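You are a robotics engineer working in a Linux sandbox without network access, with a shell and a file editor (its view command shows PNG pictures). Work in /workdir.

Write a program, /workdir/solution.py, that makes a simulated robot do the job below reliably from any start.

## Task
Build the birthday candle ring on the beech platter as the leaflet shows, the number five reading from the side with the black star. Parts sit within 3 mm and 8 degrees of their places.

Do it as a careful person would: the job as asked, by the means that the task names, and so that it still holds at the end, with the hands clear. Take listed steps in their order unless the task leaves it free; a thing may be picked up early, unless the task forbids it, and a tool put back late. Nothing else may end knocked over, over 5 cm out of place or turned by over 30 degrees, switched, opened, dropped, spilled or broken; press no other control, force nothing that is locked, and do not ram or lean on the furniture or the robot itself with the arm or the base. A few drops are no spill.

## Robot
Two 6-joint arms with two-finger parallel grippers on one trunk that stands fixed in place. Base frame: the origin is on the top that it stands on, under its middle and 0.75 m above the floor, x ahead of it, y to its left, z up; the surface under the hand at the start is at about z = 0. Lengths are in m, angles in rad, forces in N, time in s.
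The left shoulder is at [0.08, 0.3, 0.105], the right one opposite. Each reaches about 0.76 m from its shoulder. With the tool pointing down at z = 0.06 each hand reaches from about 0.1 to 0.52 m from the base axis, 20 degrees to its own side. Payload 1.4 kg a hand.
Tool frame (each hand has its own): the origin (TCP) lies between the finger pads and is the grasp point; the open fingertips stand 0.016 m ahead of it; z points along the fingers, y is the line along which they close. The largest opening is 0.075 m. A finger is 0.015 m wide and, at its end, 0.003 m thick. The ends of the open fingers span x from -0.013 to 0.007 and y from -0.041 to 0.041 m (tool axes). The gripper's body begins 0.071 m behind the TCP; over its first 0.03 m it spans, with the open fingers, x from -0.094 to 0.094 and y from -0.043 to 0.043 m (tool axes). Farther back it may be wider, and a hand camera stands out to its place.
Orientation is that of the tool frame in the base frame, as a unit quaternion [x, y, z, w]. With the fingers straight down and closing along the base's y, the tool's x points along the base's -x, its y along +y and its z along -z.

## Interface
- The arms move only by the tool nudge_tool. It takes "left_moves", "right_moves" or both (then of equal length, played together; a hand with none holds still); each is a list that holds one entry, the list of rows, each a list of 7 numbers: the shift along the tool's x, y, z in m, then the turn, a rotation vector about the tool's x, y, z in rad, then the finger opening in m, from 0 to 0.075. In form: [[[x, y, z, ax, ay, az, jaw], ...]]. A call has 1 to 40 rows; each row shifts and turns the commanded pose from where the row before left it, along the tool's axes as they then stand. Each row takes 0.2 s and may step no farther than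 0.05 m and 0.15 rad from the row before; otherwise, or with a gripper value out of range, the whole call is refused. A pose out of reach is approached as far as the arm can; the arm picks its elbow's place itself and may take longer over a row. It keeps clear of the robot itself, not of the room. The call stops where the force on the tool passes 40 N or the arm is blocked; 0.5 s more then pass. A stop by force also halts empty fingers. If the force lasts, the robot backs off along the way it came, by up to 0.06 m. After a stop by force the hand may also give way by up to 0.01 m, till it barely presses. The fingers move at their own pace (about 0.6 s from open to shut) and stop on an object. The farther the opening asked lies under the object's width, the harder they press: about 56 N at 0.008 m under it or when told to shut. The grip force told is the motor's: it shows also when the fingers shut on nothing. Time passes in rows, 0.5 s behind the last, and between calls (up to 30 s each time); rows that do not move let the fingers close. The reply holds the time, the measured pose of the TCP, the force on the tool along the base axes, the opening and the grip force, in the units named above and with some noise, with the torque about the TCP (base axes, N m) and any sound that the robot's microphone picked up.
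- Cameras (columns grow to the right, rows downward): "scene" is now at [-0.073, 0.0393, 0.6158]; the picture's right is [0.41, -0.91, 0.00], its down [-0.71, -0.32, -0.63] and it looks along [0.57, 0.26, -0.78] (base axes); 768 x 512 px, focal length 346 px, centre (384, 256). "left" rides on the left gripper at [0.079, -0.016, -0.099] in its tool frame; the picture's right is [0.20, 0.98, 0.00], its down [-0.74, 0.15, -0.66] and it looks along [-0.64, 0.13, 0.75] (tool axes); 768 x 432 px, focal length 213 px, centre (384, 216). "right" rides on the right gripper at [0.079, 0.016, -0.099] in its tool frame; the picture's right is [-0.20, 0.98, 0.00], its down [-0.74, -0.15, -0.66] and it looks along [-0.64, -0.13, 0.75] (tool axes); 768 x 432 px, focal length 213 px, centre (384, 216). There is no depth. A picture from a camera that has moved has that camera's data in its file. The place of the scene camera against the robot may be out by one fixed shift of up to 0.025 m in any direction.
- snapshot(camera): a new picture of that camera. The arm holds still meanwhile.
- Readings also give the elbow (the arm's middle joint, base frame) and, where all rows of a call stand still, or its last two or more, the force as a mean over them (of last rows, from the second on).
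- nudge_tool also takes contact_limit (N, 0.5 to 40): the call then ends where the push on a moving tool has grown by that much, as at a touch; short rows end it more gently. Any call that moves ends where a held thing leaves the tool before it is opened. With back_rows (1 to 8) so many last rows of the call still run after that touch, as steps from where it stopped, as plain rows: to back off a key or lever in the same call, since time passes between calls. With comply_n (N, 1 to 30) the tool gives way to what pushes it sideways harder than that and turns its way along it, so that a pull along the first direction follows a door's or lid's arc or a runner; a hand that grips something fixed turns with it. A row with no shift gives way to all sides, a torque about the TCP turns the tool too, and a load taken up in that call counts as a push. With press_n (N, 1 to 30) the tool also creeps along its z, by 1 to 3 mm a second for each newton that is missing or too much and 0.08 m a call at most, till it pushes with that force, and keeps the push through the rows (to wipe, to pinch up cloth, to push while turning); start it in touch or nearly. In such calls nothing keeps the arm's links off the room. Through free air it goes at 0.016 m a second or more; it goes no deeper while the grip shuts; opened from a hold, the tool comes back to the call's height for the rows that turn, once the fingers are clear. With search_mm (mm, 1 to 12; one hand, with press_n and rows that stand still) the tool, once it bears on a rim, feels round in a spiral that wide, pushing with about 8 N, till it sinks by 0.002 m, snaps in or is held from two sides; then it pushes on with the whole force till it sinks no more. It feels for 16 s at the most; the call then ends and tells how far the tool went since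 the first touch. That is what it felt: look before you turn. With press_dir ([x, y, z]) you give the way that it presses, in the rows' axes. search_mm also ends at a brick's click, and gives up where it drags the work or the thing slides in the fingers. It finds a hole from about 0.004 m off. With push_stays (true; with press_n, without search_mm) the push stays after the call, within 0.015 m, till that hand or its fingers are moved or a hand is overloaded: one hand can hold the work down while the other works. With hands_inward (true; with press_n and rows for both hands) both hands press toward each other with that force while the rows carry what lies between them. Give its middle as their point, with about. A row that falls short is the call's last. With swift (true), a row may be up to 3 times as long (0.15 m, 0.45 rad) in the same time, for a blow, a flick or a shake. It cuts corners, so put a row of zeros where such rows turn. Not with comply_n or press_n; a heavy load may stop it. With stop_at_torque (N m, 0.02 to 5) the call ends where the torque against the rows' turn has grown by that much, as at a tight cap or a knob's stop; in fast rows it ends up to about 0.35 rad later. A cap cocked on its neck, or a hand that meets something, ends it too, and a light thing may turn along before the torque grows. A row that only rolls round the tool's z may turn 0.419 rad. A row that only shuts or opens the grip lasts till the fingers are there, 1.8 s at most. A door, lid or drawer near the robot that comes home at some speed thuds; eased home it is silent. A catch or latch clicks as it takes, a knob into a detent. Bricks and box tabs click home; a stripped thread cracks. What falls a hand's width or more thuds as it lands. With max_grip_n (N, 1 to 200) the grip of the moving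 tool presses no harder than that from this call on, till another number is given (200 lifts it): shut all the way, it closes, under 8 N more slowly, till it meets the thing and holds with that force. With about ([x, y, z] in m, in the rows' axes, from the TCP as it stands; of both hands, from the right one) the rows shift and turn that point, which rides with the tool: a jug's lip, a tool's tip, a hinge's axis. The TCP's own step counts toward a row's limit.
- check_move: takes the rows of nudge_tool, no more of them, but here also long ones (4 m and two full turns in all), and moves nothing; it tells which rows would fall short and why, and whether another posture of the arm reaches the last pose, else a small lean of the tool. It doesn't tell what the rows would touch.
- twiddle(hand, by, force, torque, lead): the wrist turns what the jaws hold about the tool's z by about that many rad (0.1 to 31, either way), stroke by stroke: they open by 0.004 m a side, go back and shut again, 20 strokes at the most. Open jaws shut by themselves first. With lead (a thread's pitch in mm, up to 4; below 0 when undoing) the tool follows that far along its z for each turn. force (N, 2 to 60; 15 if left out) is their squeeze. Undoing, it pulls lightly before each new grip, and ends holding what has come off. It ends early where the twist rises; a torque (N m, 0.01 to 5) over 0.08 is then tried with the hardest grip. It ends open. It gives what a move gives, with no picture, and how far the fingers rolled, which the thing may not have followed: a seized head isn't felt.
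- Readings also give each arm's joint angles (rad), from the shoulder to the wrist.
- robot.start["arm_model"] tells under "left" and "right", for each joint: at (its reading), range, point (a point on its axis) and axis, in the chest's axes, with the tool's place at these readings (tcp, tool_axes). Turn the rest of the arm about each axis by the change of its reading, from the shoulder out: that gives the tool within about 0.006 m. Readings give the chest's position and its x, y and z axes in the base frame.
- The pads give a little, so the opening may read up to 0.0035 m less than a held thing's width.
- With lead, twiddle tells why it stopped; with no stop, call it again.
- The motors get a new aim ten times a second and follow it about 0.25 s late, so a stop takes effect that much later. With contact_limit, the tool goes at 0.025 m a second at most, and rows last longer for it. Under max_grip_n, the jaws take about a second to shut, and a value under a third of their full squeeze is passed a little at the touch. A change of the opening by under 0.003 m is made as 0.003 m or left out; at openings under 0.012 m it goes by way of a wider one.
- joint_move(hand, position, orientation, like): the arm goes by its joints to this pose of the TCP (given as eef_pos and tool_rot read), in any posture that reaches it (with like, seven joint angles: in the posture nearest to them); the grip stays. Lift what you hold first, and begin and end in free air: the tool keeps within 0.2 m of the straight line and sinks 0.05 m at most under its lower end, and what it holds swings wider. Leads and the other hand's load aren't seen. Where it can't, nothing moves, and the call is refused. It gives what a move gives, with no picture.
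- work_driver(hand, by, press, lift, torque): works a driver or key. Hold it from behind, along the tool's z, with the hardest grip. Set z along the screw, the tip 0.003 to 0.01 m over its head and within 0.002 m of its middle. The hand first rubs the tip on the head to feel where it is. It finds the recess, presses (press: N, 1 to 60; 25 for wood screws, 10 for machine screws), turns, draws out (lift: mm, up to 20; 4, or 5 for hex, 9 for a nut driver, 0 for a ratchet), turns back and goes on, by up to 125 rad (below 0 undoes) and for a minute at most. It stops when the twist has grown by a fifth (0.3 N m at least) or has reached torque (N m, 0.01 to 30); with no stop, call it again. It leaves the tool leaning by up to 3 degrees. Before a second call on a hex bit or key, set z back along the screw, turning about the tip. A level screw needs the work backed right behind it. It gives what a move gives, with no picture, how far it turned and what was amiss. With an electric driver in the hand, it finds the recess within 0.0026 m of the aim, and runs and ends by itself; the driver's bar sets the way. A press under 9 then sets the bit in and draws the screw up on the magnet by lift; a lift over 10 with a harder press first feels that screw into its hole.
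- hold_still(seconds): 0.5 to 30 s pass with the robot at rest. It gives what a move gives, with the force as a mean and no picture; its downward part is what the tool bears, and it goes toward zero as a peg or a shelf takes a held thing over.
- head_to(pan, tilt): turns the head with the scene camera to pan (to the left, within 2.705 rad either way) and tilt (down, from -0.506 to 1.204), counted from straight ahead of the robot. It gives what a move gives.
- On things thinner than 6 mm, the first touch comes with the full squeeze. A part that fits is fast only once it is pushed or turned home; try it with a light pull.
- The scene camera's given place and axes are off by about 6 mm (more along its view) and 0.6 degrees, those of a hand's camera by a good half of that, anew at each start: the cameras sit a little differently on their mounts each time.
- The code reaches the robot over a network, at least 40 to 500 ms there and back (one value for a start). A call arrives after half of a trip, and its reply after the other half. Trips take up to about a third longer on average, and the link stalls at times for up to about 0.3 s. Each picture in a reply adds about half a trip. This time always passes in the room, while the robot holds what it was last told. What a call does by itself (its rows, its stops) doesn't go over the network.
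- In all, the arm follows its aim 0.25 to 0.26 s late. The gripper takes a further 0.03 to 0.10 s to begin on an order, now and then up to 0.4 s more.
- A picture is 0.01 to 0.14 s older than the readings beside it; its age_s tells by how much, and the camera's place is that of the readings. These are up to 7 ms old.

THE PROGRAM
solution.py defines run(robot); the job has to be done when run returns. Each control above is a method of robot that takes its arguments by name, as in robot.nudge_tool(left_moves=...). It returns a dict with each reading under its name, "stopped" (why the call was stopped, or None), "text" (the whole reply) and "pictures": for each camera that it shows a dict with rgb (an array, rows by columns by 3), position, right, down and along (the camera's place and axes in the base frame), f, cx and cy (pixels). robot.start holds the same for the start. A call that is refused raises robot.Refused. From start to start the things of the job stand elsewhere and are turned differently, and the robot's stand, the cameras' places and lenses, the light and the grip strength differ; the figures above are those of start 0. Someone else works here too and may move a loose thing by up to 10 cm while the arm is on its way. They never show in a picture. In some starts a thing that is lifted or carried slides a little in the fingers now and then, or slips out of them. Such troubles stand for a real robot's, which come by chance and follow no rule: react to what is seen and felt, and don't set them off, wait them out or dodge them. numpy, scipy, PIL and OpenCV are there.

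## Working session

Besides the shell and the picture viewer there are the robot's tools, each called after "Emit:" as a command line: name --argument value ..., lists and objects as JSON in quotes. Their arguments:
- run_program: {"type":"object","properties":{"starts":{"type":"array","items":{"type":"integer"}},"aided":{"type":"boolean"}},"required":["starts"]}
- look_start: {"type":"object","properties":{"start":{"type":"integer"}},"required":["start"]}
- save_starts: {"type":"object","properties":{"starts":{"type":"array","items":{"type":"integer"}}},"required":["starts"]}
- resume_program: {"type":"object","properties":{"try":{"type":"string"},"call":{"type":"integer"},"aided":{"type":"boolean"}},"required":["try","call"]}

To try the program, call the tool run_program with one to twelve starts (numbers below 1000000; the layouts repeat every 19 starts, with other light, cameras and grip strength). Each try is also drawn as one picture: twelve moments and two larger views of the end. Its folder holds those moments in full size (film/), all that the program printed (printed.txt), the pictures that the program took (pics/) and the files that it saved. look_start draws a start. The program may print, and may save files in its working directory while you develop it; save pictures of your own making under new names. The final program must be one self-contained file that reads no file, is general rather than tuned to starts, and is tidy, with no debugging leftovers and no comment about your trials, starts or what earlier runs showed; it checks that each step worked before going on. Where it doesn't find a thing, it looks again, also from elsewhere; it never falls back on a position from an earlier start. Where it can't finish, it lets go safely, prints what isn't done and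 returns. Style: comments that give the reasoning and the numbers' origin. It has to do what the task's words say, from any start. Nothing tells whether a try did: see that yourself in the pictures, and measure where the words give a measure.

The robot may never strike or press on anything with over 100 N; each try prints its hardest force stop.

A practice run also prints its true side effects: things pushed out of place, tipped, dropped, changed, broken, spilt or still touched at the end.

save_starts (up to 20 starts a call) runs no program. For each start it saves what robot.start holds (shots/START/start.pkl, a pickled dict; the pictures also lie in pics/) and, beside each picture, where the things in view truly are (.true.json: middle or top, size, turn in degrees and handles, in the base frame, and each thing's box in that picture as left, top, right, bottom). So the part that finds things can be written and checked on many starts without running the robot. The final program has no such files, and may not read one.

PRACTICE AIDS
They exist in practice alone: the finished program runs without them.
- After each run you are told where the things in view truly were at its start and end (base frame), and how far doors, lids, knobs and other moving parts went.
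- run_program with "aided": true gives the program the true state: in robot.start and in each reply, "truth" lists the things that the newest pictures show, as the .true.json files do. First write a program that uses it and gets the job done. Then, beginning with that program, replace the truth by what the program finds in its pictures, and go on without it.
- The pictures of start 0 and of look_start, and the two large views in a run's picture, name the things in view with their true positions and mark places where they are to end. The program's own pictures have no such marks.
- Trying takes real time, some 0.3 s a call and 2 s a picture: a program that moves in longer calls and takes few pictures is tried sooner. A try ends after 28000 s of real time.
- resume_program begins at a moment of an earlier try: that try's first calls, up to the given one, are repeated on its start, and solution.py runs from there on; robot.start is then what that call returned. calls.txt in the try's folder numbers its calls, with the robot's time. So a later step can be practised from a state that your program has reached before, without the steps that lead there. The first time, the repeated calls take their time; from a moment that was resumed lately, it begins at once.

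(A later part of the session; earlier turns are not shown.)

```bash
cd /workdir; cat src/40_vision.py src/45_finding.py
```

```text
# ======================================================================================
# Pictures. Poses are measured by sliding a model's edges onto the picture's edges. That
# is good to a fraction of a pixel, and a pixel is 0.6 mm at the fingertips.
# ======================================================================================

def camera_of(picture):
    u, _, v = np.linalg.svd(np.array([picture["right"], picture["down"], picture["along"]]).T)
    return pose(picture["position"], u @ v)


class View:
    """A picture, its camera's pose and what the robot hides in it: the arms' balls and, for a
    hand's camera, that hand (mount: the camera in the tool's frame, gap: between its fingers)."""

    def __init__(self, picture, camera, balls=np.zeros((0, 4)), mount=None, gap=OPEN):
        self.rgb, self.f, self.centre = picture["rgb"], picture["f"], np.array([picture["cx"], picture["cy"]]) - 0.5
        self.camera, self.balls, self.mount, self.gap = camera, balls, mount, gap
        smooth = cv2.GaussianBlur(self.rgb.astype(np.float32), (0, 0), 0.6)
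        grey = smooth.mean(2, keepdims=True)
        self.image = grey + np.float32(1.8) * (smooth - grey)   # colour counts for more than shading
        # The lens's blur, from how much steeper the strongest edges are than after a blur of 2 pixels;
        # 1 is the usual lens, for which they are 2.8 times as steep.
        steep, soft = (np.hypot(*np.gradient(g)) for g in (grey[..., 0], cv2.GaussianBlur(grey, (0, 0), 1.9)))
        ratio = np.median((cv2.dilate(steep, np.ones((3, 3))) / (soft + 1e-3))[soft >= np.percentile(soft, 98)])
        self.blur = float(np.sqrt((2.8 ** 2 - 1) / (np.clip(ratio, 1.8, 3.2) ** 2 - 1)))

    @property
    def eye(self):
        return self.camera[:3, 3]

    def project(self, points):
        local = (points - self.eye) @ self.camera[:3, :3]
        return self.centre + self.f * local[..., :2] / np.maximum(local[..., 2:], 1e-4)

    def rays(self, pixels):
        flat = (pixels - self.centre) / self.f
        return np.concatenate([flat, np.ones_like(flat[..., :1])], -1) @ self.camera[:3, :3].T

    def inside(self, pixels):
        return ((pixels > 3) & (pixels < np.array(self.rgb.shape[1::-1]) - 4)).all(-1)

    def shows(self, points, bodies=()):
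        """Which points are in the picture, and hidden neither by the robot nor by one of the bodies."""
        shown = self.inside(self.project(points))
        ways, centres = points[shown] - self.eye, self.balls[:, :3] - self.eye
        along = np.clip(unit(ways) @ centres.T, 0, size(ways)[:, None])
        nearest = (centres ** 2).sum(1) - 2 * along * (unit(ways) @ centres.T) + along ** 2
        shown[shown] = (nearest > self.balls[:, 3] ** 2).all(1)
        if self.mount is not None:
            eye, local = self.mount[:3, 3], apply(self.mount @ inv(self.camera), points[shown])
            hidden = PALM_HULL.blocks(eye, local, 0)
            for side in (1, -1):
                flip, out = np.array([1, side, 1]), np.array([0, self.gap / 2, 0])
                for hull in FINGER_HULLS:
                    hidden |= hull.blocks(eye * flip - out, local * flip - out, 1.2 * MM)
            shown[shown] = ~hidden
        for body in bodies:
            if shown.any():
                shown[shown] = ~body.blocks(self.eye, points[shown])
        return shown

    def edges_of(self, body, others, spacing=2):
        """Points, `spacing` pixels apart, and directions of the body's edges that can be seen."""
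        shape = body.shape
        towards = apply(inv(body.pose), self.eye) - shape.points
        first, second = (towards * shape.first).sum(1) > 0, (towards * shape.second).sum(1) > 0
        k = np.flatnonzero((first != second) | (first & second & shape.corner))
        points = apply(body.pose, shape.points[k])
        cells = (np.clip(self.project(points), -9, 999) // spacing).astype(int)
        _, single = np.unique(cells @ (1, 1024), return_index=True)
        single = single[self.shows(points[single], [body, *(b for b in others if b is not body)])]
        return points[single], shape.directions[k[single]] @ body.pose[:3, :3].T

    def sample(self, image, pixels):
        columns, rows = np.moveaxis(pixels.astype(np.float32), -1, 0)
        return cv2.remap(image, columns, rows, cv2.INTER_LINEAR, borderMode=cv2.BORDER_REPLICATE)

    def match(self, points, directions, reach):
        """For each model edge: how many pixels aside the picture's likeliest edge lies (within about
        `reach`), how clear it is (0 to 1), and the pixels that the model's edge moves for each metre."""
        pixels = self.project(points)
        along = unit(self.project(points + 1e-4 * directions) - pixels)
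        across = along[:, ::-1] * (1, -1)
        steps = np.arange(-np.ceil(2 * reach) - 1, np.ceil(2 * reach) + 1.1, 0.5)
        lines = pixels[:, None] + steps[:, None] * across[:, None]
        profile = sum(self.sample(self.image, lines + k * along[:, None]) for k in (-1, 0, 1)) / 3
        slope = size(profile[:, 2:] - profile[:, :-2])
        peaks = (slope[:, 1:-1] >= slope[:, :-2]) & (slope[:, 1:-1] > slope[:, 2:])
        merit = peaks * np.sqrt(slope[:, 1:-1]) * np.exp(-0.5 * (steps[2:-2] / reach) ** 2)
        row, k = np.arange(len(points)), merit.argmax(1) + 1
        before, top, after = slope[row, k - 1], slope[row, k], slope[row, k + 1]
        offsets = steps[k + 1] + np.clip(0.25 * (before - after) / np.minimum(before - 2 * top + after, -1e-6), -0.3, 0.3)
        # Grain and noise give slopes of up to 4 % of the brightness a pixel, clear edges 19 % and more.
        clear = np.clip((self.blur * top / (profile[row, k + 1].mean(1) + 25) - 0.04) / 0.15, 0, 1) * peaks.any(1)
        local = (points - self.eye) @ self.camera[:3, :3]
        rates = np.c_[across, -(across * local[:, :2]).sum(1) / local[:, 2]] * self.f / local[:, 2:]
        return offsets, clear, rates @ self.camera[:3, :3].T


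class Fit:
    """Moves a rigid set of edges from `start` until they lie on the pictures' edges.
    sights: (view, points, directions), as the edges stand at `start`.
    guess, trust: the pose expected and its inverse covariance (for steps as in `nudged`).
    reaches: the search widths in pixels, one for each round.
    Gives pose, support (the share of the edges that found a clear match), count and information."""

    def __init__(self, sights, start, guess, trust, reaches):
        sights = [sight for sight in sights if len(sight[1])]
        self.pose, self.support, self.information = start, 0.0, np.zeros((6, 6))
        self.count = sum(len(points) for _, points, _ in sights)
        for reach in reaches if sights else ():
            moved, rows = self.pose @ inv(start), []
            for view, points, directions in sights:
                points = apply(moved, points)
                offsets, clear, rates = view.match(points, directions @ moved[:3, :3].T, reach)
                rows.append(np.c_[rates, np.cross(points - self.pose[:3, 3], rates), offsets, clear])
            rows = np.vstack(rows)
            J, offsets, clear = rows[:, :6], rows[:, 6], rows[:, 7]
            pull, weights = trust @ step_to(self.pose, guess), clear
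            for _ in range(5):   # matches that disagree with the rest lose their weight
                self.information = (J.T * weights) @ J * (2 / reach) ** 2
                step = np.linalg.solve(self.information + trust, J.T @ (weights * offsets) * (2 / reach) ** 2 + pull)
                misses = offsets - J @ step
                weights = clear / (1 + (misses / (0.4 * reach)) ** 2) ** 2
            self.pose = nudged(self.pose, step)
            self.support = float(np.mean(clear * np.exp(-0.5 * (misses / 0.6) ** 2)))


def trust_of(shift, turning):
    """Inverse covariance from standard deviations: mm along and degrees about the three axes."""
    return np.diag(np.r_[np.broadcast_to(shift, 3) * MM, np.broadcast_to(turning, 3) * DEG] ** -2.0)


COARSE, FINE = (10, 8, 6, 4, 3), (2.5, 2, 1.5, 1.5)


def landmarks(platter):
    """Two sets of pairs of points: inside and outside the board's rim; beside and on the star and the slot."""
    loop = BOARD.shape.prisms[0].loops[0]
    rim, side = along_loop(loop, 0.025)
    inward = unit(np.roll(loop, -1, 0) - loop)[side, ::-1] * (-1, 1)
    across = [(np.c_[rim + d * inward, np.full(len(rim), BOARD_TOP * MM)], np.c_[rim - d * inward, np.zeros(len(rim))])
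              for d in (2 * MM, 7 * MM, 18 * MM)]
    dark = np.repeat([(*STAR.mean(0), PLATTER_TOP), (0, 0, SLOT_TOP)], 6, axis=0)
    beside = dark + np.array([(*on_ring(a, 20), 0) for a in range(0, 720, 60)])
    return np.concatenate(across, 1), apply(platter.pose, np.array([beside, dark]) * MM)


def likely_cameras(view, platter, covariance, rng):
    """Poses, best first, under which the board's rim parts yellowish wood from grey and star and slot fall
    on black. That works from 40 pixels off, where the edges alone would lock onto the wrong neighbours."""
    rgb = np.log(cv2.GaussianBlur(view.rgb.astype(np.float32), (0, 0), 1.5) + 20)
    cues = [rgb[..., 1] - rgb[..., 2], rgb.mean(2) / 2]
    steps, root = np.zeros((1, 6)), np.linalg.cholesky(covariance)
    for spread in (1.5, 0.7, 0.5, 0.3, 0.2, 0.1):   # each round scatters about the best of the round before
        steps = steps[rng.integers(0, min(len(steps), 40), 800)] + spread * rng.normal(size=(800, 6))
        moves = steps @ root.T
        cameras = pose(view.eye + moves[:, :3], Rotation.from_rotvec(moves[:, 3:]).as_matrix() @ view.camera[:3, :3])
        merit = -0.25 * (steps ** 2).sum(1)
        for cue, pairs in zip(cues, landmarks(platter)):
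            local = np.array([apply(inv(cameras), points) for points in pairs])
            pixels = view.centre + view.f * local[..., :2] / np.maximum(local[..., 2:], 1e-4)
            contrast = np.clip(view.sample(cue, pixels[0]) - view.sample(cue, pixels[1]), -0.3, 0.3)
            merit += (contrast * view.inside(pixels).all(0)).sum(1)
        order = np.argsort(-merit)
        steps = steps[order]
    return cameras[order]


def locate_camera(view, bodies, covariance, good_enough, held=None):
    """Corrects the view's camera by the edges of the bodies (board, platter, parts); covariance is that of its
    present pose. Starts afresh from other likely poses until the support is good enough. Returns the best Fit."""
    guess, trust, rng = view.camera, np.linalg.inv(covariance), np.random.default_rng(0)
    standing = [body for body in bodies if body is not held]

    def fitted(camera, reaches, spacing):
        view.camera = camera
        edges = [np.vstack(column) for column in zip(*(view.edges_of(body, bodies, spacing) for body in standing))]
        # Fit moves the edges, so the camera's prior and result are turned round.
        fit = Fit([(view, *edges)], camera, camera @ inv(guess) @ camera, trust, reaches)
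        fit.pose, view.camera = camera @ inv(fit.pose) @ camera, guess
        return fit

    best = fitted(guess, COARSE[2:] + FINE[1:3], 5)
    for _ in range(3):
        if best.support < good_enough:
            starts = likely_cameras(view, bodies[1], covariance, rng)[:40:10]
            fits = [fitted(start, COARSE[2:] + FINE[1:3], 5) for start in starts]
            best = max(best, *fits, key=lambda fit: fit.support)
    best = fitted(best.pose, FINE, 3)
    view.camera = best.pose
    return best


def finger_edges(mount, gap):
    """Points and directions, in the tool's frame, of the fingers' outlines as their camera sees them."""
    points, directions = [], []
    for side in (1, -1):
        lines = [[(FINGER_FRONT, thick, z) for z, _, thick in FINGER[[0, 2, 3]]]]
        if gap / 2 - side * mount[1, 3] > 0.006:   # the camera looks onto this finger's pad
            lines.append([(FINGER_FRONT, 0, 15.9), (-4.7, 0, 15.9), (-18.5, 0, 0), (-36.8, 1.35, -20), (-53.3, 2.5, -38)])
        for line in lines:
            line = (np.array(line) * MM + (0, gap / 2, 0)) * (1, side, 1)
            for a, b in zip(line, line[1:]):
                points.append(a + np.linspace(0.12, 0.88, 8)[:, None] * (b - a))
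                directions.append(np.tile(unit(b - a), (8, 1)))
    return np.vstack(points), np.vstack(directions)


# ======================================================================================
# Finding parts. Several pictures vote on where in space each paint is; the poses that fill
# those places best are then fitted by their edges, and the edges decide.
# ======================================================================================

# Colours are taken as log(red/green) and log(green/blue), which light and shade leave alone. A camera's
# cast is taken out by the board, which lies at BOARD_COLOUR from grey. Paints: hue and its spread
# (degrees) and distance from grey, as measured in the hand cameras' pictures.
BOARD_COLOUR = np.array([0.17, 0.32])
PAINTS = {"red": (-4, 7, 1.2), "orange": (41, 5, 0.95), "brass": (71, 5, 0.86), "wax": (71.5, 3, 0.37),
          "yellow": (81, 4, 1.25), "green": (148, 9, 0.88), "teal": (177, 9, 0.85), "blue": (214, 9, 0.82),
          "purple": (297, 9, 0.78), "pink": (328, 8, 1.02)}
BOARD_POINTS = np.mgrid[-0.15:0.135:0.01, -0.33:0.335:0.01, 0.011:0.012].reshape(3, -1).T


class Colours:
    """How much each pixel of a located view looks like each paint, from 0 to 1."""

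    def __init__(self, view, bodies, cast):
        logs = np.log(cv2.GaussianBlur(view.rgb.astype(np.float32), (0, 0), 0.7) + 8)
        chroma = logs[..., :2] - logs[..., 1:]
        board = view.project(BOARD_POINTS[view.shows(BOARD_POINTS, bodies)])
        self.cast = np.median(view.sample(chroma, board[None])[0], 0) - BOARD_COLOUR if len(board) > 150 else cast
        self.strength, self.hue = cv2.cartToPolar(*(chroma[..., k] - np.float32(self.cast[k]) for k in (0, 1)))

    def __getitem__(self, paint):
        hue, spread, strength = PAINTS[paint]
        off = (wrap(self.hue - hue * DEG) / (spread * DEG)) ** 2 + ((self.strength / strength - 1) / 0.22) ** 2
        return np.minimum(1.5 * np.exp(-0.5 * off), 1)


def sharpness(view, points):
    """1 where a pixel covers 1.2 mm or less, falling off with the pixel's area."""
    return np.minimum(1.2 * MM * view.f / size(points - view.eye), 1) ** 2


def presence(part, view, bodies):
    """How much of the part is in sight (weighed by sharpness), and how much of that shows its paint."""
    points = apply(part.pose, part.kind.core)
    points = points[view.shows(points, [body for body in bodies if body is not part])]
    if not len(points):
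        return 0.0, 0.0
    paint = view.sample(view.colours[part.kind.paint], view.project(points)[None]).mean()
    return len(points) / len(part.kind.core) * sharpness(view, part.middle), paint


def fit_part(part, views, bodies, trust, reaches, guess=None):
    sights = [(view, *view.edges_of(part, bodies)) for view in views]
    centre = pose(part.shape.middle)   # turning about the middle keeps shift and turn apart
    fit = Fit(sights, part.pose @ centre, (part.pose if guess is None else guess) @ centre, trust, reaches)
    fit.pose, fit.askew = fit.pose @ inv(centre), False
    return fit


def height_map(points, bodies, margin):
    """The height of the top that lies under each point, at least `margin` inside that top's outline."""
    heights = np.zeros(len(points))
    for body in bodies:
        for prism in body.shape.prisms:
            inside = prism.outline_distance(apply(inv(body.pose), points)) < -margin
            heights = np.maximum(heights, inside * (body.pose[2, 3] + prism.box[1, 2]))
    return heights


def floors_among(bodies):
    return [body for body in bodies if not isinstance(body, Part) or body.kind in QUARTERS and body.place]


LYING_FLAT = trust_of((2, 2, 0.2), (0.2, 0.2, 4))
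SEATED = trust_of((0.7, 0.7, 0.2), (0.7, 0.7, 4))   # a part has some play in its hole


def drop(kind, T, bodies):
    """How far a part would sink straight down; a stem finds its hole from some millimetres off."""
    for seat in kind.seats:
        if tilt_of(T) < 10 * DEG and size((T - seat)[:2, 3]) < 4 * MM:
            return T[2, 3] - seat[2, 3]
    skin = apply(T, kind.skin)
    return (skin[:, 2] - height_map(skin, floors_among(bodies), 2 * MM)).min()


def at_rest(part, bodies):
    """The pose nearest to the part's in which it rests flat on whatever is under it."""
    kind = part.kind
    T, rest = max(((T, rest) for T in part.pose @ kind.spins for rest in kind.rests), key=lambda p: p[0][2, :3] @ p[1][2, :3])
    R = T[:3, :3] @ rest[:3, :3].T
    T = level(*part.middle[:2], 0, np.arctan2(R[1, 0] - R[0, 1], R[0, 0] + R[1, 1])) @ rest
    return shifted(T, -drop(kind, T, bodies) * UP)


def refit(part, views, bodies, reaches):
    """Fits a loose part near its present pose. It is taken to rest flat, unless it fits clearly better
    askew and then touches the ground."""
    others = [body for body in bodies if body is not part]
    part.pose = fit_part(part, views, bodies, trust_of((5, 5, 2), (3, 3, 10)), reaches).pose
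    askew = fit_part(part, views, bodies, trust_of((3, 3, 2), (4, 4, 5)), FINE)
    fit = askew
    for _ in range(2):   # the first round may shift it over a hole or an edge
        fit = fit_part(Part(part.kind, at_rest(Part(part.kind, fit.pose), bodies)), views, others, LYING_FLAT, FINE[1:])
    if askew.support > fit.support + 0.07 and abs(tilt_of(askew.pose) - tilt_of(fit.pose)) > 2.5 * DEG \
            and abs(drop(part.kind, askew.pose, bodies)) < 4 * MM:
        fit = askew
    part.pose, fit.askew = part.kind.alike(fit.pose, part.pose), fit is askew
    return fit


def is_free(kind, poses, bodies):
    """Which of the poses don't run into another part."""
    points = apply(poses, kind.core[::4])
    free = np.ones(len(poses), bool)
    for body in bodies:
        if isinstance(body, Part):
            near = size(points[:, 0] - body.middle) < body.shape.radius + 2 * kind.shape.radius
            inside = body.distance(points[near].reshape(-1, 3), 0.005).reshape(-1, points.shape[1]) < 0
            free[near] &= inside.mean(1) < 0.12
    return free


class Votes:
    """The share of the pictures that show each paint at each voxel over and around the board."""

    STEP, CORNER = 0.005, np.array([-0.32, -0.43, 0.0025])
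    VOXELS = (np.stack(np.mgrid[:106, :172, :20], -1) * STEP + CORNER).astype(np.float32)

    def __init__(self, paints):
        self.views, self.seen = [], np.zeros(self.VOXELS.shape[:3], np.float32)
        self.sums = {paint: self.seen.copy() for paint in paints}

    def add(self, view):
        height, width = view.rgb.shape[:2]
        rays = view.rays(np.stack(np.meshgrid(np.arange(2, width, 4), np.arange(2, height, 4)), -1).reshape(-1, 2))
        ground = view.eye + rays * (view.eye[2] - 0.03) / np.maximum(-rays[:, 2:], 0.05)
        free = cv2.resize(view.shows(ground).reshape(height // 4, -1).astype(np.float32), (width, height))
        voxels = self.VOXELS.reshape(len(self.VOXELS), -1, 3)
        pixels = view.project(voxels).astype(np.float32)
        weights = (view.sample(free, pixels) * sharpness(view, voxels)).reshape(self.seen.shape)
        self.seen += weights
        for paint, total in self.sums.items():
            total += weights * view.sample(view.colours[paint], pixels).reshape(self.seen.shape)
        self.views.append(view)

    def share(self, paint, points):
        index = np.clip(((points - self.CORNER) / self.STEP + 0.5).astype(int), 0, np.array(self.seen.shape) - 1)
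        index = tuple(np.moveaxis(index, -1, 0))
        return self.sums[paint][index] / (self.seen[index] + 0.05)

    def guesses(self, kind, rests, spots):
        """Poses at the spots, in every turn of the rests, with the share of their volume that has the kind's paint."""
        poses = []
        for rest in rests:
            yaws = np.arange(0, 360 / (kind.turns if abs(rest[2, 2]) > 0.99 else 1), 15) * DEG
            turned = (pose(spots[:, None], turn(2, yaws)) @ rest).reshape(-1, 4, 4)
            poses.append(turned[self.share(kind.paint, apply(turned, kind.core[::8])).mean(1) > 0.25])
        poses = np.concatenate(poses)
        return poses[np.argsort(-self.share(kind.paint, apply(poses, kind.core)).mean(1))]

    def find(self, kind, count, bodies, seats):
        """Up to `count` parts of the kind that aren't among the bodies yet. The seats are tried first,
        as wax and brass stand out little from wood."""
        found = []
        for seat in seats:
            part, others = Part(kind, seat), bodies + found
            fit = fit_part(part, self.best_views(part, others), others, SEATED, (3,) + FINE)
            found += self.accepted(kind, [fit], others, 0.35 if kind.turns > 2 else 0.55)
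        marked = (self.sums[kind.paint] > 0.5 * (self.seen + 0.05)).any(2).astype(np.uint8)
        spots = self.VOXELS[cv2.dilate(marked, np.ones((3, 3), np.uint8)) > 0, 0] * (1, 1, 0)
        spots = np.unique(np.vstack([spots + height_map(spots, floors_among(bodies), margin)[:, None] * UP
                                     for margin in (-0.004, 0.004)]), axis=0)
        poses = self.guesses(kind, kind.rests, spots) if len(found) < count else []
        for _ in range(count + 6):
            if len(found) < count and len(poses):
                poses = poses[is_free(kind, poses, bodies + found)]
            if len(found) >= count or not len(poses):
                break
            middles = apply(poses, kind.shape.middle[None])[:, 0]
            here = size(middles - middles[0]) < 0.8 * kind.shape.radius
            fits = self.fits(kind, poses[here], bodies + found)
            if kind not in QUARTERS and 0.25 < max(fit.support for fit in fits) < 0.6:   # it may lean on something
                near = spots[size((spots - middles[0])[:, :2]) < kind.shape.radius]
                fits += self.fits(kind, self.guesses(kind, kind.leanings, near), bodies + found)
            found += self.accepted(kind, fits, bodies + found, 0.45)
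            poses = poses[~here]
        return found[:count]

    def best_views(self, part, bodies):
        return sorted(self.views, key=lambda view: -presence(part, view, bodies)[0])[:4]

    def fits(self, kind, poses, bodies):
        """Edge fits from the first poses of several attitudes."""
        fits, views = [], len(poses) and self.best_views(Part(kind, poses[0]), bodies)
        while len(poses) and len(fits) < 10 and not (fits and fits[-1].support > 0.75 and kind is not CUP):
            fits.append(refit(Part(kind, poses[0]), views, bodies, (6, 5, 4, 3, 2.5)))
            alike = np.einsum("nij,sij->ns", poses[:, :3, :3], (poses[0] @ kind.spins)[:, :3, :3]).max(1)
            poses = poses[alike < 1 + 2 * np.cos((10 if len(fits) < 3 else 35) * DEG)]
        return fits

    def accepted(self, kind, fits, bodies, least_support):
        """The part of the best fit, in a list, if edges and paint both bear it out."""
        fit = max(fits, key=lambda fit: (fit.support - 0.08 * fit.askew) * fit.count ** 0.3)
        part = Part(kind, fit.pose)
        sight, paint = np.array([presence(part, view, bodies) for view in self.best_views(part, bodies)]).T
        part.fit, part.paint = fit, sight @ paint / max(sight.sum(), 1e-6)
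        painted = sight @ paint / (sight.sum() + 0.1)   # wax takes on its neighbours' colours, so edges may make up for it
        sure = fit.support > least_support + 0.08 * fit.askew and painted > (0.35 if fit.support < 0.68 else 0.1)
        return [part] if sure and is_free(kind, part.pose[None], bodies)[0] else []


# The leaflet leans back by 30 degrees. Its origin is the middle of its foot; u runs to the right, v up the sheet (mm).
LEANING = pose(rotation=turn(1, 30 * DEG))
LEAFLET = Shape([Prism(box(-210, 210, 0, 308), -60, 0, frame=UPRIGHT)], spacing=0.02)
PICTURES = [(u, v) for u in (-135, 0, 135) for v in (50, 135, 223)]


def find_leaflet(views):
    """The leaflet behind the board, by its nine coloured pictures on white paper; None if they don't match."""
    rings = [np.vstack([circle(1)[::4] * radius + middle for middle in PICTURES]) for radius in (28, 41)]
    points = [apply(LEANING @ UPRIGHT, np.insert(ring, 2, 0, axis=1) * MM) for ring in rings]
    cues = [cv2.GaussianBlur(np.minimum(view.colours.strength, 0.3), (0, 0), 1) / 0.3 for view in views]
    best = level(0.2, -0.05)
    for step, counts in ((8 * MM, (8, 18, 5)), (1.5 * MM, (6, 5, 6))):
        grid = np.stack(np.meshgrid(*(np.arange(-n, n + 1) for n in counts)), -1).reshape(-1, 3) * step
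        poses, middles, total, seen = best @ pose(grid * (1, 1, 0), turn(2, grid[:, 2] / 0.16)), apply(best, points[0]), 0, 1
        for view, cue in zip(views, cues):
            weights = view.shows(middles) * sharpness(view, middles)
            inner, outer = (view.sample(cue, view.project(apply(poses, ring))) for ring in points)
            total, seen = total + (inner - outer) @ weights, seen + weights.sum()
        best = poses[total.argmax()]
    return Body(LEAFLET, best @ LEANING) if total.max() > 0.33 * seen else None
```

```bash
cd /workdir; cat src/50_calibration.py dev/debug.py dev/lib.py dev/summ.py dev/build.sh dev/ed.py dev/t10.py dev/all8.sh
```

```text
# ======================================================================================
# Calibration. The motors' readings are off by a fixed angle in each joint and by a sag
# that grows with the joint's load, and each camera sits a little off on its mount. Every
# picture of the kit shows where the camera truly is, and a Kalman filter learns the rest.
# ======================================================================================

LINK_MASSES = [(1, 1.4, (0, 0, 0.13)), (2, 1.0, (0, 0, 0.13)), (3, 0.45, (0, 0, -0.05)), (4, 0.4, (0, 0, 0)),
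               (5, 0.7, (0, 0, -0.07))]   # frame, kg, centre: rough, as the filter scales the sag anyway


BACKLASH = 0.003   # rad either way, in the swing joint: the only long lever that gravity doesn't hold to one side


def joint_loads(hand, q):
    """The torque (N m) of gravity about each joint."""
    frames, loads = arm_frames(hand, q), np.zeros(np.shape(q))
    for link, mass, centre in LINK_MASSES:
        point = frames[link][..., :3, :3] @ centre + frames[link][..., :3, 3]
        for joint in range(1, min(link, 4) + 1):
            lever, axis = point - frames[joint][..., :3, 3], frames[joint][..., :3, 0 if joint == 4 else 1]
            loads[..., joint] += 9.81 * mass * (lever[..., 0] * axis[..., 1] - lever[..., 1] * axis[..., 0])
    return loads


class Calibration:
    """State: the step of the arm's base from its first estimate in the kit's frame, six joint offsets,
    six sags (rad for each N m) and the step of the camera from its nominal mount."""

    def __init__(self, hand, base):
        sag = np.array([0, 0.05, 0.13, 0.5, 0.6, 0]) * DEG
        self.hand, self.first_base, self.state = hand, level(*base[:2, 3], 0, yaw_of(base)), np.r_[np.zeros(12), sag, np.zeros(6)]
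        self.slack = 0.0   # where the swing joint stands within its backlash
        # Standard deviations after the data sheet: wrists off by some degrees, cameras by some mm.
        self.covariance = np.diag(np.r_[15 * MM, 15 * MM, 4 * MM, np.array([0.5, 0.7, 1, 0.7, 0.7, 0.7, 3, 3, 3]) * DEG,
                                        0.6 * sag + 1e-6, [3.5 * MM] * 3, [0.3 * DEG] * 3] ** 2)

    def base(self):
        return nudged(self.first_base, self.state[:6])

    def mount(self):
        return nudged(MOUNT[self.hand], self.state[18:])

    def joint_errors(self, q):
        return self.state[6:12] + self.state[12:18] * joint_loads(self.hand, q) + (self.slack, 0, 0, 0, 0, 0)

    def frames(self, q):
        """Where links and tool truly are, in the kit's frame, when the joints read q."""
        base = self.base()
        return [base @ frame for frame in arm_frames(self.hand, q + self.joint_errors(q))]

    def joints(self, T):
        """The readings at which the tool truly is at T."""
        true = joints_for(self.hand, inv(self.base()) @ T)
        return true - self.joint_errors(true - self.state[6:12])

    def room(self, q):
        """The limits hold for the readings and for the true angles alike."""
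        return np.minimum(joint_room(q), joint_room(q + self.joint_errors(q)) + 0.03)

    def camera(self, q):
        return self.frames(q)[-1] @ self.mount()

    def expect(self, model):
        """A pose that follows from the state, and its steps for each unit of the state."""
        now, state, columns = model(), self.state, []
        for change in np.eye(len(state)) * 1e-5:
            self.state = state + change
            columns.append(step_to(now, model()) / 1e-5)
        self.state = state
        return now, np.array(columns).T

    def learn(self, expected, rates, measured, noise):
        gain = self.covariance @ rates.T @ np.linalg.inv(rates @ self.covariance @ rates.T + noise)
        self.state = self.state + gain @ step_to(expected, measured)
        self.covariance = self.covariance - gain @ rates @ self.covariance


# ---- development only: logging ----
import time, traceback, builtins, pickle
_L = open('log.txt', 'w'); _S = dict(n=0, pic=0, t=0, view=None)
np.set_printoptions(precision=1, suppress=True, linewidth=200)
def _log(*a): builtins.print(*a, file=_L, flush=True)
def print(*a):
    _S['tr'] = _S.get('tr', 0) + 1; _log('!!', *a); builtins.print(_S['n'], *a)
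def _st(s): return '%s %s' % (s[:3] * 1e3, s[3:] / DEG)
_call = Cell.call
def _c(self, control, **k):
    if _S['n'] > 1500 or _S.get('tr', 0) > 9: raise RuntimeError('dev abort')
    r = _call(self, control, **k); _S['n'] += 1; _S['t'] = r['time_s']
    h = 'right' if 'right_moves' in k else 'left'; a = self.arms[h == 'right']
    o = {x: v for x, v in k.items() if 'moves' not in x and x != 'press_dir'}
    _log('   c%d t%.0f %s rows%d %s tool%s%s gap%.1f F%s %s %s' % (_S['n'], r['time_s'], h[0], len(k.get(h + '_moves', [[]])[0]), o or '', a.tool[:3, 3] * 1e3,
         ' foot%s' % (a.held.pose[:3, 3] * 1e3) if a.held else '', a.gap * 1e3, a.force, (r['stopped'] or '')[:110], r.get('sound', '')))
    if 'search_mm' in k: _log('   ', r['text'].split('time_s')[0])
    return r
Cell.call = _c
_loc = locate_camera
def locate_camera(view, *a):
    f = _loc(view, *a); view.fit = f; return f
def _wl(fn):
    def g(self, *a):
        t = time.process_time(); v = fn(self, *a); _S['n'] += 1; _S['pic'] += 1; _S['view'] = v; v.number = _S['pic']
        _log('  look c%d p%d sup%.2f n%d blur%.2f %s cpu%.1f' % (_S['n'], _S['pic'], v.fit.support, v.fit.count, v.blur, 'trim ' + _st(a[0].trim) if a else 'head', time.process_time() - t), '' if v.located else 'NOT LOCATED')
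        _V.append(dict(number=v.number, call=_S['n'], camera=v.camera, balls=v.balls, mount=v.mount, gap=v.gap, located=v.located, cast=v.colours.cast,
                       parts=[(p.kind.name, p.pose) for p in self.parts], platter=self.platter.pose, held=[self.parts.index(x.held) for x in self.arms if x.held]))
        return v
    return g
_V = []
Cell.look, Cell.look_from_head = _wl(Cell.look), _wl(Cell.look_from_head)
_fk = Cell.find_kit
def _f(self):
    _fk(self); _S['n'] += 1; _S['pic'] += 1; _log('kit', self.base[:2, 3] * 1e3, yaw_of(self.base) / DEG)
Cell.find_kit = _f
_lose = Cell.lose
def _l(self, part):
    _log('LOSE', part.kind.name, part.middle * 1e3, part.place and part.place.name); _lose(self, part)
Cell.lose = _l
_search = Cell.search
def _s(self):
    _log('SEARCH', [k.name for k in self.missing()]); old = list(self.parts); t = time.process_time(); _search(self)
    for p in self.parts:
        if p not in old: _log('  found', p.kind.name, p.middle * 1e3, 'tilt %.0f yaw %.0f sup %.2f paint %.2f' % (tilt_of(p.pose) / DEG, yaw_of(p.pose) / DEG, p.fit.support, p.paint), p.place and p.place.name)
    _log('  still missing', [k.name for k in self.missing()], 'leaflet', self.leaflet.pose[:2, 3] * 1e3, 'cpu %.0f' % (time.process_time() - t))
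Cell.search = _s
_fits = []
_Fit = Fit.__init__
def _fi(self, *a):
    _Fit(self, *a); _fits.append(self)
Fit.__init__ = _fi
def _wm(fn, who):
    def g(cell, x, view, *a):
        p = who(x)
        if p is None: return fn(cell, x, view, *a)
        T = p.pose; del _fits[:]
        try: return fn(cell, x, view, *a)
        finally:
            _log('  ' + fn.__name__.strip('<lambda>'), p.kind.name if isinstance(p, Part) else 'platter', _st(step_to(T, p.pose)), 'sup', ' '.join('%.2f' % f.support for f in _fits), 'n', _fits[-1].count if _fits else 0, 'at', p.pose[:3, 3] * 1e3, 'tilt %.1f' % (tilt_of(p.pose) / DEG))
            _V[-1]['held'] = [cell.parts.index(x.held) for x in cell.arms if x.held]; _V[-1]['parts'] = [(q.kind.name, q.pose) for q in cell.parts]; _V[-1]['platter'] = cell.platter.pose
    return g
measure = _wm(measure, lambda p: p)
_mh = _wm(lambda c, a, v, s: _mh0(c, a, v, s), lambda a: a.held); _mh0 = measure_held
def measure_held(cell, arm, view, standing=False):
    _L.write('  STAND' if standing else '  air'); _mh(cell, arm, view, standing)
measure_carrier = _wm(measure_carrier, lambda pl: pl.on and pl.on.part)
_take, _put, _release, _push = take, Insertion.run, release, Insertion.push
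def take(cell, plan):
    T = plan.start @ plan.hold
    _log('TAKE', plan.part.kind.name, plan.part.middle * 1e3, '->', plan.place.name, plan.arm.hand, 'cost %.1f tooltilt %.0f' % (plan.cost, 180 - tilt_of(T) / DEG), 'spot', plan.spot * 1e3, 'grip', apply(plan.hold, plan.spot) * 1e3, 'cpu %.0f' % time.process_time())
    _take(cell, plan)
def _p(self):
    place = self.place; _log('PUT', place.name, place.pose[:3, 3] * 1e3, 'rim %.1f' % ((place.pose[2, 3] + place.depth) * 1e3)); _put(self)
Insertion.run = _p
def _off(self):
    s = step_to(self.home, self.part.pose); R = self.arm.tool[:3, :3]; y = R[:, 1]; x = np.cross(y, UP)
    return 'off(tool x,y) %.2f %.2f h %.1f rot %s' % (s[:3] @ x * 1e3, s[:3] @ y * 1e3, self.height * 1e3, s[3:] / DEG)
def _pu(self):
    _log('  PUSH', _off(self)); ok = _push(self); _log('  PUSHED', ok, _off(self)); return ok
Insertion.push = _pu
def release(cell, arm, place, home):
    p = arm.held; _log('RELEASE held-home', _st(step_to(home, p.pose)))
    _release(cell, arm, place, home)
_is = is_seated
def is_seated(cell, part, place, views):
    ok = _is(cell, part, place, views); f = _fits[-1]; m = step_to(place.kind.alike(place.pose, f.pose), f.pose)
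    _log('  seated', place.name, ok, 'sup %.2f n %d' % (f.support, f.count), _st(m))
    if len(views) > 1:
        N = cell.platter.pose; q = place; chain = np.eye(4)
        while q.on: chain = q.seat @ chain; q = q.on
        m = step_to(place.kind.alike(N @ chain, f.pose), f.pose); _S.setdefault('worst', []).append((size(m[:3]) * 1e3, size(m[3:]) / DEG, place.name))
    return ok
_run = run
def run(robot):
    try: _run(robot)
    except Exception: _log(traceback.format_exc()); builtins.print(traceback.format_exc()[-600:])
    if 'worst' in _S: w = _S['worst'][-18:]; builtins.print('worst %.1f mm %s;' % max(w)[::2], '%.1f deg %s' % max(x[1:] for x in w))
    pickle.dump(_V, open('views.pkl', 'wb')); builtins.print('calls', _S['n'], 'pics', _S['pic'], 'time', _S['t'], 'cpu %.0f' % time.process_time())
# loads the program's parts for offline work
import glob,pickle,json,sys,os,time
for _f in sorted(glob.glob('/workdir/src/[1-8]*.py')): exec(compile(open(_f).read(),_f,'exec'))
np.set_printoptions(precision=2,suppress=True,linewidth=170)
def draw(view,bodies,k=2,others=None,col=(0,255,255),im=None):
    if im is None: im=cv2.resize(view.rgb,None,fx=k,fy=k,interpolation=cv2.INTER_CUBIC)
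    for b in bodies:
        W,_=view.edges_of(b,others or bodies)
        for x,y in (view.project(W)+.5)*k-.5: cv2.circle(im,(int(x*16),int(y*16)),9,col,-1,cv2.LINE_AA,4)
    return im
def save(name,ims,nc=2):
    h=max(i.shape[0] for i in ims); w=max(i.shape[1] for i in ims); M=np.zeros((h*((len(ims)+nc-1)//nc),w*nc,3),'u1')
    for n,i in enumerate(ims): M[n//nc*h:n//nc*h+i.shape[0],n%nc*w:n%nc*w+i.shape[1]]=i
    cv2.imwrite('/workdir/v/'+name+'.png',M[...,::-1])
def truth_K(things):
    p=[t for t in things if t['name']=='beech platter'][0]; return level(*p['centre'][:2],0,(p['yaw']+90)*DEG)
def load_survey(start):
    D=pickle.load(open(glob.glob(f'/workdir/runs/0[01]*_start{start}/survey.pkl')[0],'rb')); vs=[]
    for d in D['views']:
        v=View(dict(rgb=d['rgb'],f=d['f'],cx=d['centre'][0]+.5,cy=d['centre'][1]+.5),d['camera'],d['balls'],d['mount'],d['gap']); v.located=d.get('located',True); vs.append(v)
    K=truth_K(D['truth']); things={}
    for t in D['truth']: things[(t['name'],*t['centre'])]=t
    return vs,K,list(things.values()),D['state']
def load_pics(d):
    out=[]
    for f in sorted(glob.glob(d+'/pics/*.json')):
        if f.endswith('true.json') or '/000_' in f: continue
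        p=json.load(open(f)); p['rgb']=cv2.imread(f[:-4]+'png')[...,::-1].copy(); p['name']=f[:-5].split('_')[-1]; out.append(p)
    return out
class Replay:
    def __init__(s,st):
        s.dir=glob.glob(f'/workdir/runs/0[01]*_start{st}')[0]; s.pics=load_pics(s.dir); s.k=0; s.start={}
        for h in HANDS:
            T=tool_pose(h,PARKED[h]); s.start.update({h+'_eef_pos':T[:3,3],h+'_tool_rot':Rotation.from_matrix(T[:3,:3]).as_quat(),h+'_finger_gap':.075,h+'_contact_force':[0,0,0],'stopped':None})
    def nudge_tool(s,**k): return s.start
    def snapshot(s,camera): s.k+=1; return dict(pictures={camera:s.pics[s.k-1]})
def load_views(st):
    D=pickle.load(open(f'/workdir/cache/views_{st}.pkl','rb')); vs=[]
    for d in D['views']:
        v=View(dict(rgb=d['rgb'],f=d['f'],cx=d['centre'][0]+.5,cy=d['centre'][1]+.5),d['camera'],d['balls'],d['mount'],d['gap']); v.located=d.get('located',True); vs.append(v)
    return vs,D['things'],D['K']
KN={'red ring quarter':RED,'yellow ring quarter':YELLOW,'blue ring quarter':BLUE,'green ring quarter':GREEN,'number five':FIVE,'heart figure':HEART,'tree figure':TREE,'flower figure':FLOWER,'candle cup':CUP,'birthday candle':CANDLE}
def crops(vs,point,bodies=(),n=4,r=.06,px=380):
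    out=[]
    for v in sorted([v for v in vs if v.shows(point[None])[0]],key=lambda v:-sharpness(v,point))[:n]:
        w=int(r*v.f/size(point-v.eye)); c=v.project(point); k=px/2/w
        M=np.array([[k,0,px/2-k*c[0]],[0,k,px/2-k*c[1]]]); 
        if v.mount is not None: M=np.array([[-k,0,px/2+k*c[0]],[0,-k,px/2+k*c[1]]])
        im=cv2.warpAffine(v.rgb,M,(px,px),flags=cv2.INTER_CUBIC)
        for b in bodies:
            for x,y in v.project(v.edges_of(b,bodies,1.5)[0])@M[:,:2].T+M[:,2]: cv2.circle(im,(int(x*16),int(y*16)),10,(0,255,255),-1,cv2.LINE_AA,4)
        out.append(im)
    return out+[np.zeros((px,px,3),'u1')]*(n-len(out))
def sub(f,a,b):
    s=open(f).read(); assert a in s,(f,a); open(f,'w').write(s.replace(a,b))
BYNAME={k.name:k for k in KN.values()}
def run_dir(name): return glob.glob(f'/workdir/runs/*{name}*')[-1]
import functools
@functools.lru_cache(4)
def all_views(d): return {v['number']:v for v in pickle.load(open(d+'/views.pkl','rb'))}
def run_view(d,n):
    "picture number n of a run, as a View with its parts"
    V=all_views(d)[n]
    f=sorted((x for x in glob.glob(d+'/pics/*.json') if '/000_' not in x and 'true' not in x),key=lambda x:int(os.path.basename(x).split('_')[0]))[n-1]
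    p=json.load(open(f)); p['rgb']=cv2.imread(f[:-4]+'png')[...,::-1].copy()
    v=View(p,V['camera'],V['balls'],V['mount'],V['gap']); v.pic=p; v.parts=[Part(BYNAME[k],T) for k,T in V['parts']]; v.held=v.parts[V['held'][0]] if V['held'] else None
    v.platter=Body(PLATTER,V.get('platter',np.eye(4))); v.colours=Colours(v,KIT,V['cast']); v.info=V; return v
def zoom(v,point,bodies=(),r=.05,px=560,others=None,col=(0,255,255)):
    w=r*v.f/size(point-v.eye); c=v.project(point); k=px/2/w; s=-1 if v.mount is not None else 1
    M=np.array([[s*k,0,px/2-s*k*c[0]],[0,s*k,px/2-s*k*c[1]]]); im=cv2.warpAffine(v.rgb,M,(px,px),flags=cv2.INTER_CUBIC)
    for b in bodies:
        for x,y in v.project(v.edges_of(b,others or bodies,1.5)[0])@M[:,:2].T+M[:,2]: cv2.circle(im,(int(x*16),int(y*16)),12,col,-1,cv2.LINE_AA,4)
    return im
import sys,re,glob
for name in sys.argv[1:]:
  for d in sorted(glob.glob(f'/workdir/runs/*{name}*')):
    o=[]; 
    for l in open(d+'/log.txt'):
        if l.startswith('PUT'): o.append([l.split()[1][:4]+':',''])
        elif l.startswith('SEARCH'): o.append(['S',''])
        elif l.startswith('LOSE'): o.append(['L-'+l.split()[1][:4],''])
        elif l.startswith('Traceback'): o.append(['CRASH',''])
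        elif l.startswith('!!'): o.append(['[!'+l.split(':')[-1].strip()[-34:]+']',''])
        elif 'press_n' in l and o: o[-1][1]+='s' if 'search' in l else {'6':'.','14':'-','27':'+'}.get(re.search(r"press_n': (\d+)",l).group(1),'?')
    print(d.split('/')[-1],' '.join(a+b for a,b in o))
cd /workdir; if [ "$1" = clean ]; then cat src/*.py > solution.py; else cat src/*.py dev/debug.py > solution.py; fi; python3 -c "import ast;ast.parse(open('solution.py').read())"; python3 -m pyflakes solution.py 2>/dev/null; wc -l solution.py
def sub(f,a,b):
    f='/workdir/src/'+f if '/' not in f else f
    s=open(f).read(); assert a in s,(f,a); open(f,'w').write(s.replace(a,b))
def between(f,a,b,new):
    f='/workdir/src/'+f if '/' not in f else f
    s=open(f).read(); i=s.index(a); j=s.index(b,i) if b else len(s); open(f,'w').write(s[:i]+new+s[j:])
# offline planning of the whole job
exec(open('/workdir/dev/lib.py').read())
def offline_cell(st):
    vs,things,K=load_views(st); cell=Cell(Replay(st)); cell.base=inv(K); cell.floor=0; byname={k.name:k for k in KN.values()}
    for a in cell.arms: a.calibration=Calibration(a.hand,cell.base)
    cell.parts=[Part(byname[n],T) for n,T in pickle.load(open(f'cache/parts_{st}.pkl','rb'))]
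    if st==26: cell.parts.append(Part(CUP,level(-.179,.331)))
    cell.leaflet=Body(LEAFLET,pickle.load(open(f'cache/leaf_{st}.pkl','rb'))); cell.working=min(cell.arms,key=lambda a:size(apply(cell.base,ARM_BASE[a.hand]))); return cell
if __name__=='__main__':
  for st in map(int,sys.argv[1:]):
    cell=offline_cell(st); t=time.time(); o=[]
    for place in cell.places:
        for k in range(3):
            C=[p for p in cell.parts if p.kind is place.kind and not p.place]
            P=[(plan_move(cell,p,place,cell.obstacles(p),False),p) for p in C]; P=[x for x in P if x[0] and x[0].cost<7]
            if not P: P=[x for x in [(plan_move(cell,p,place,cell.obstacles(p)),p) for p in C] if x[0]]
            if not P: o.append(place.kind.name[:3]+':NONE'); p=C[0]; p.pose=place.pose; break
            pl,p=min(P,key=lambda x:x[0].cost); cell.working=pl.arm; pl.arm.pictures=9; p.pose=pl.place.pose
            o.append('%s%s%.1f%s'%(place.kind.name[:3],pl.arm.hand[0].upper(),pl.cost,'' if pl.place is place else '>'+pl.place.name))
            if pl.place is place: break
        p.place=place; place.part=p
    print(st,' '.join(o),round(time.time()-t),flush=True)
export OMP_NUM_THREADS=1 OPENBLAS_NUM_THREADS=1
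python3 dev/$1.py $(seq 19 28) > /tmp/a.txt 2>&1 & python3 dev/$1.py $(seq 29 37) > /tmp/b.txt 2>&1; wait; cat /tmp/a.txt /tmp/b.txt
```

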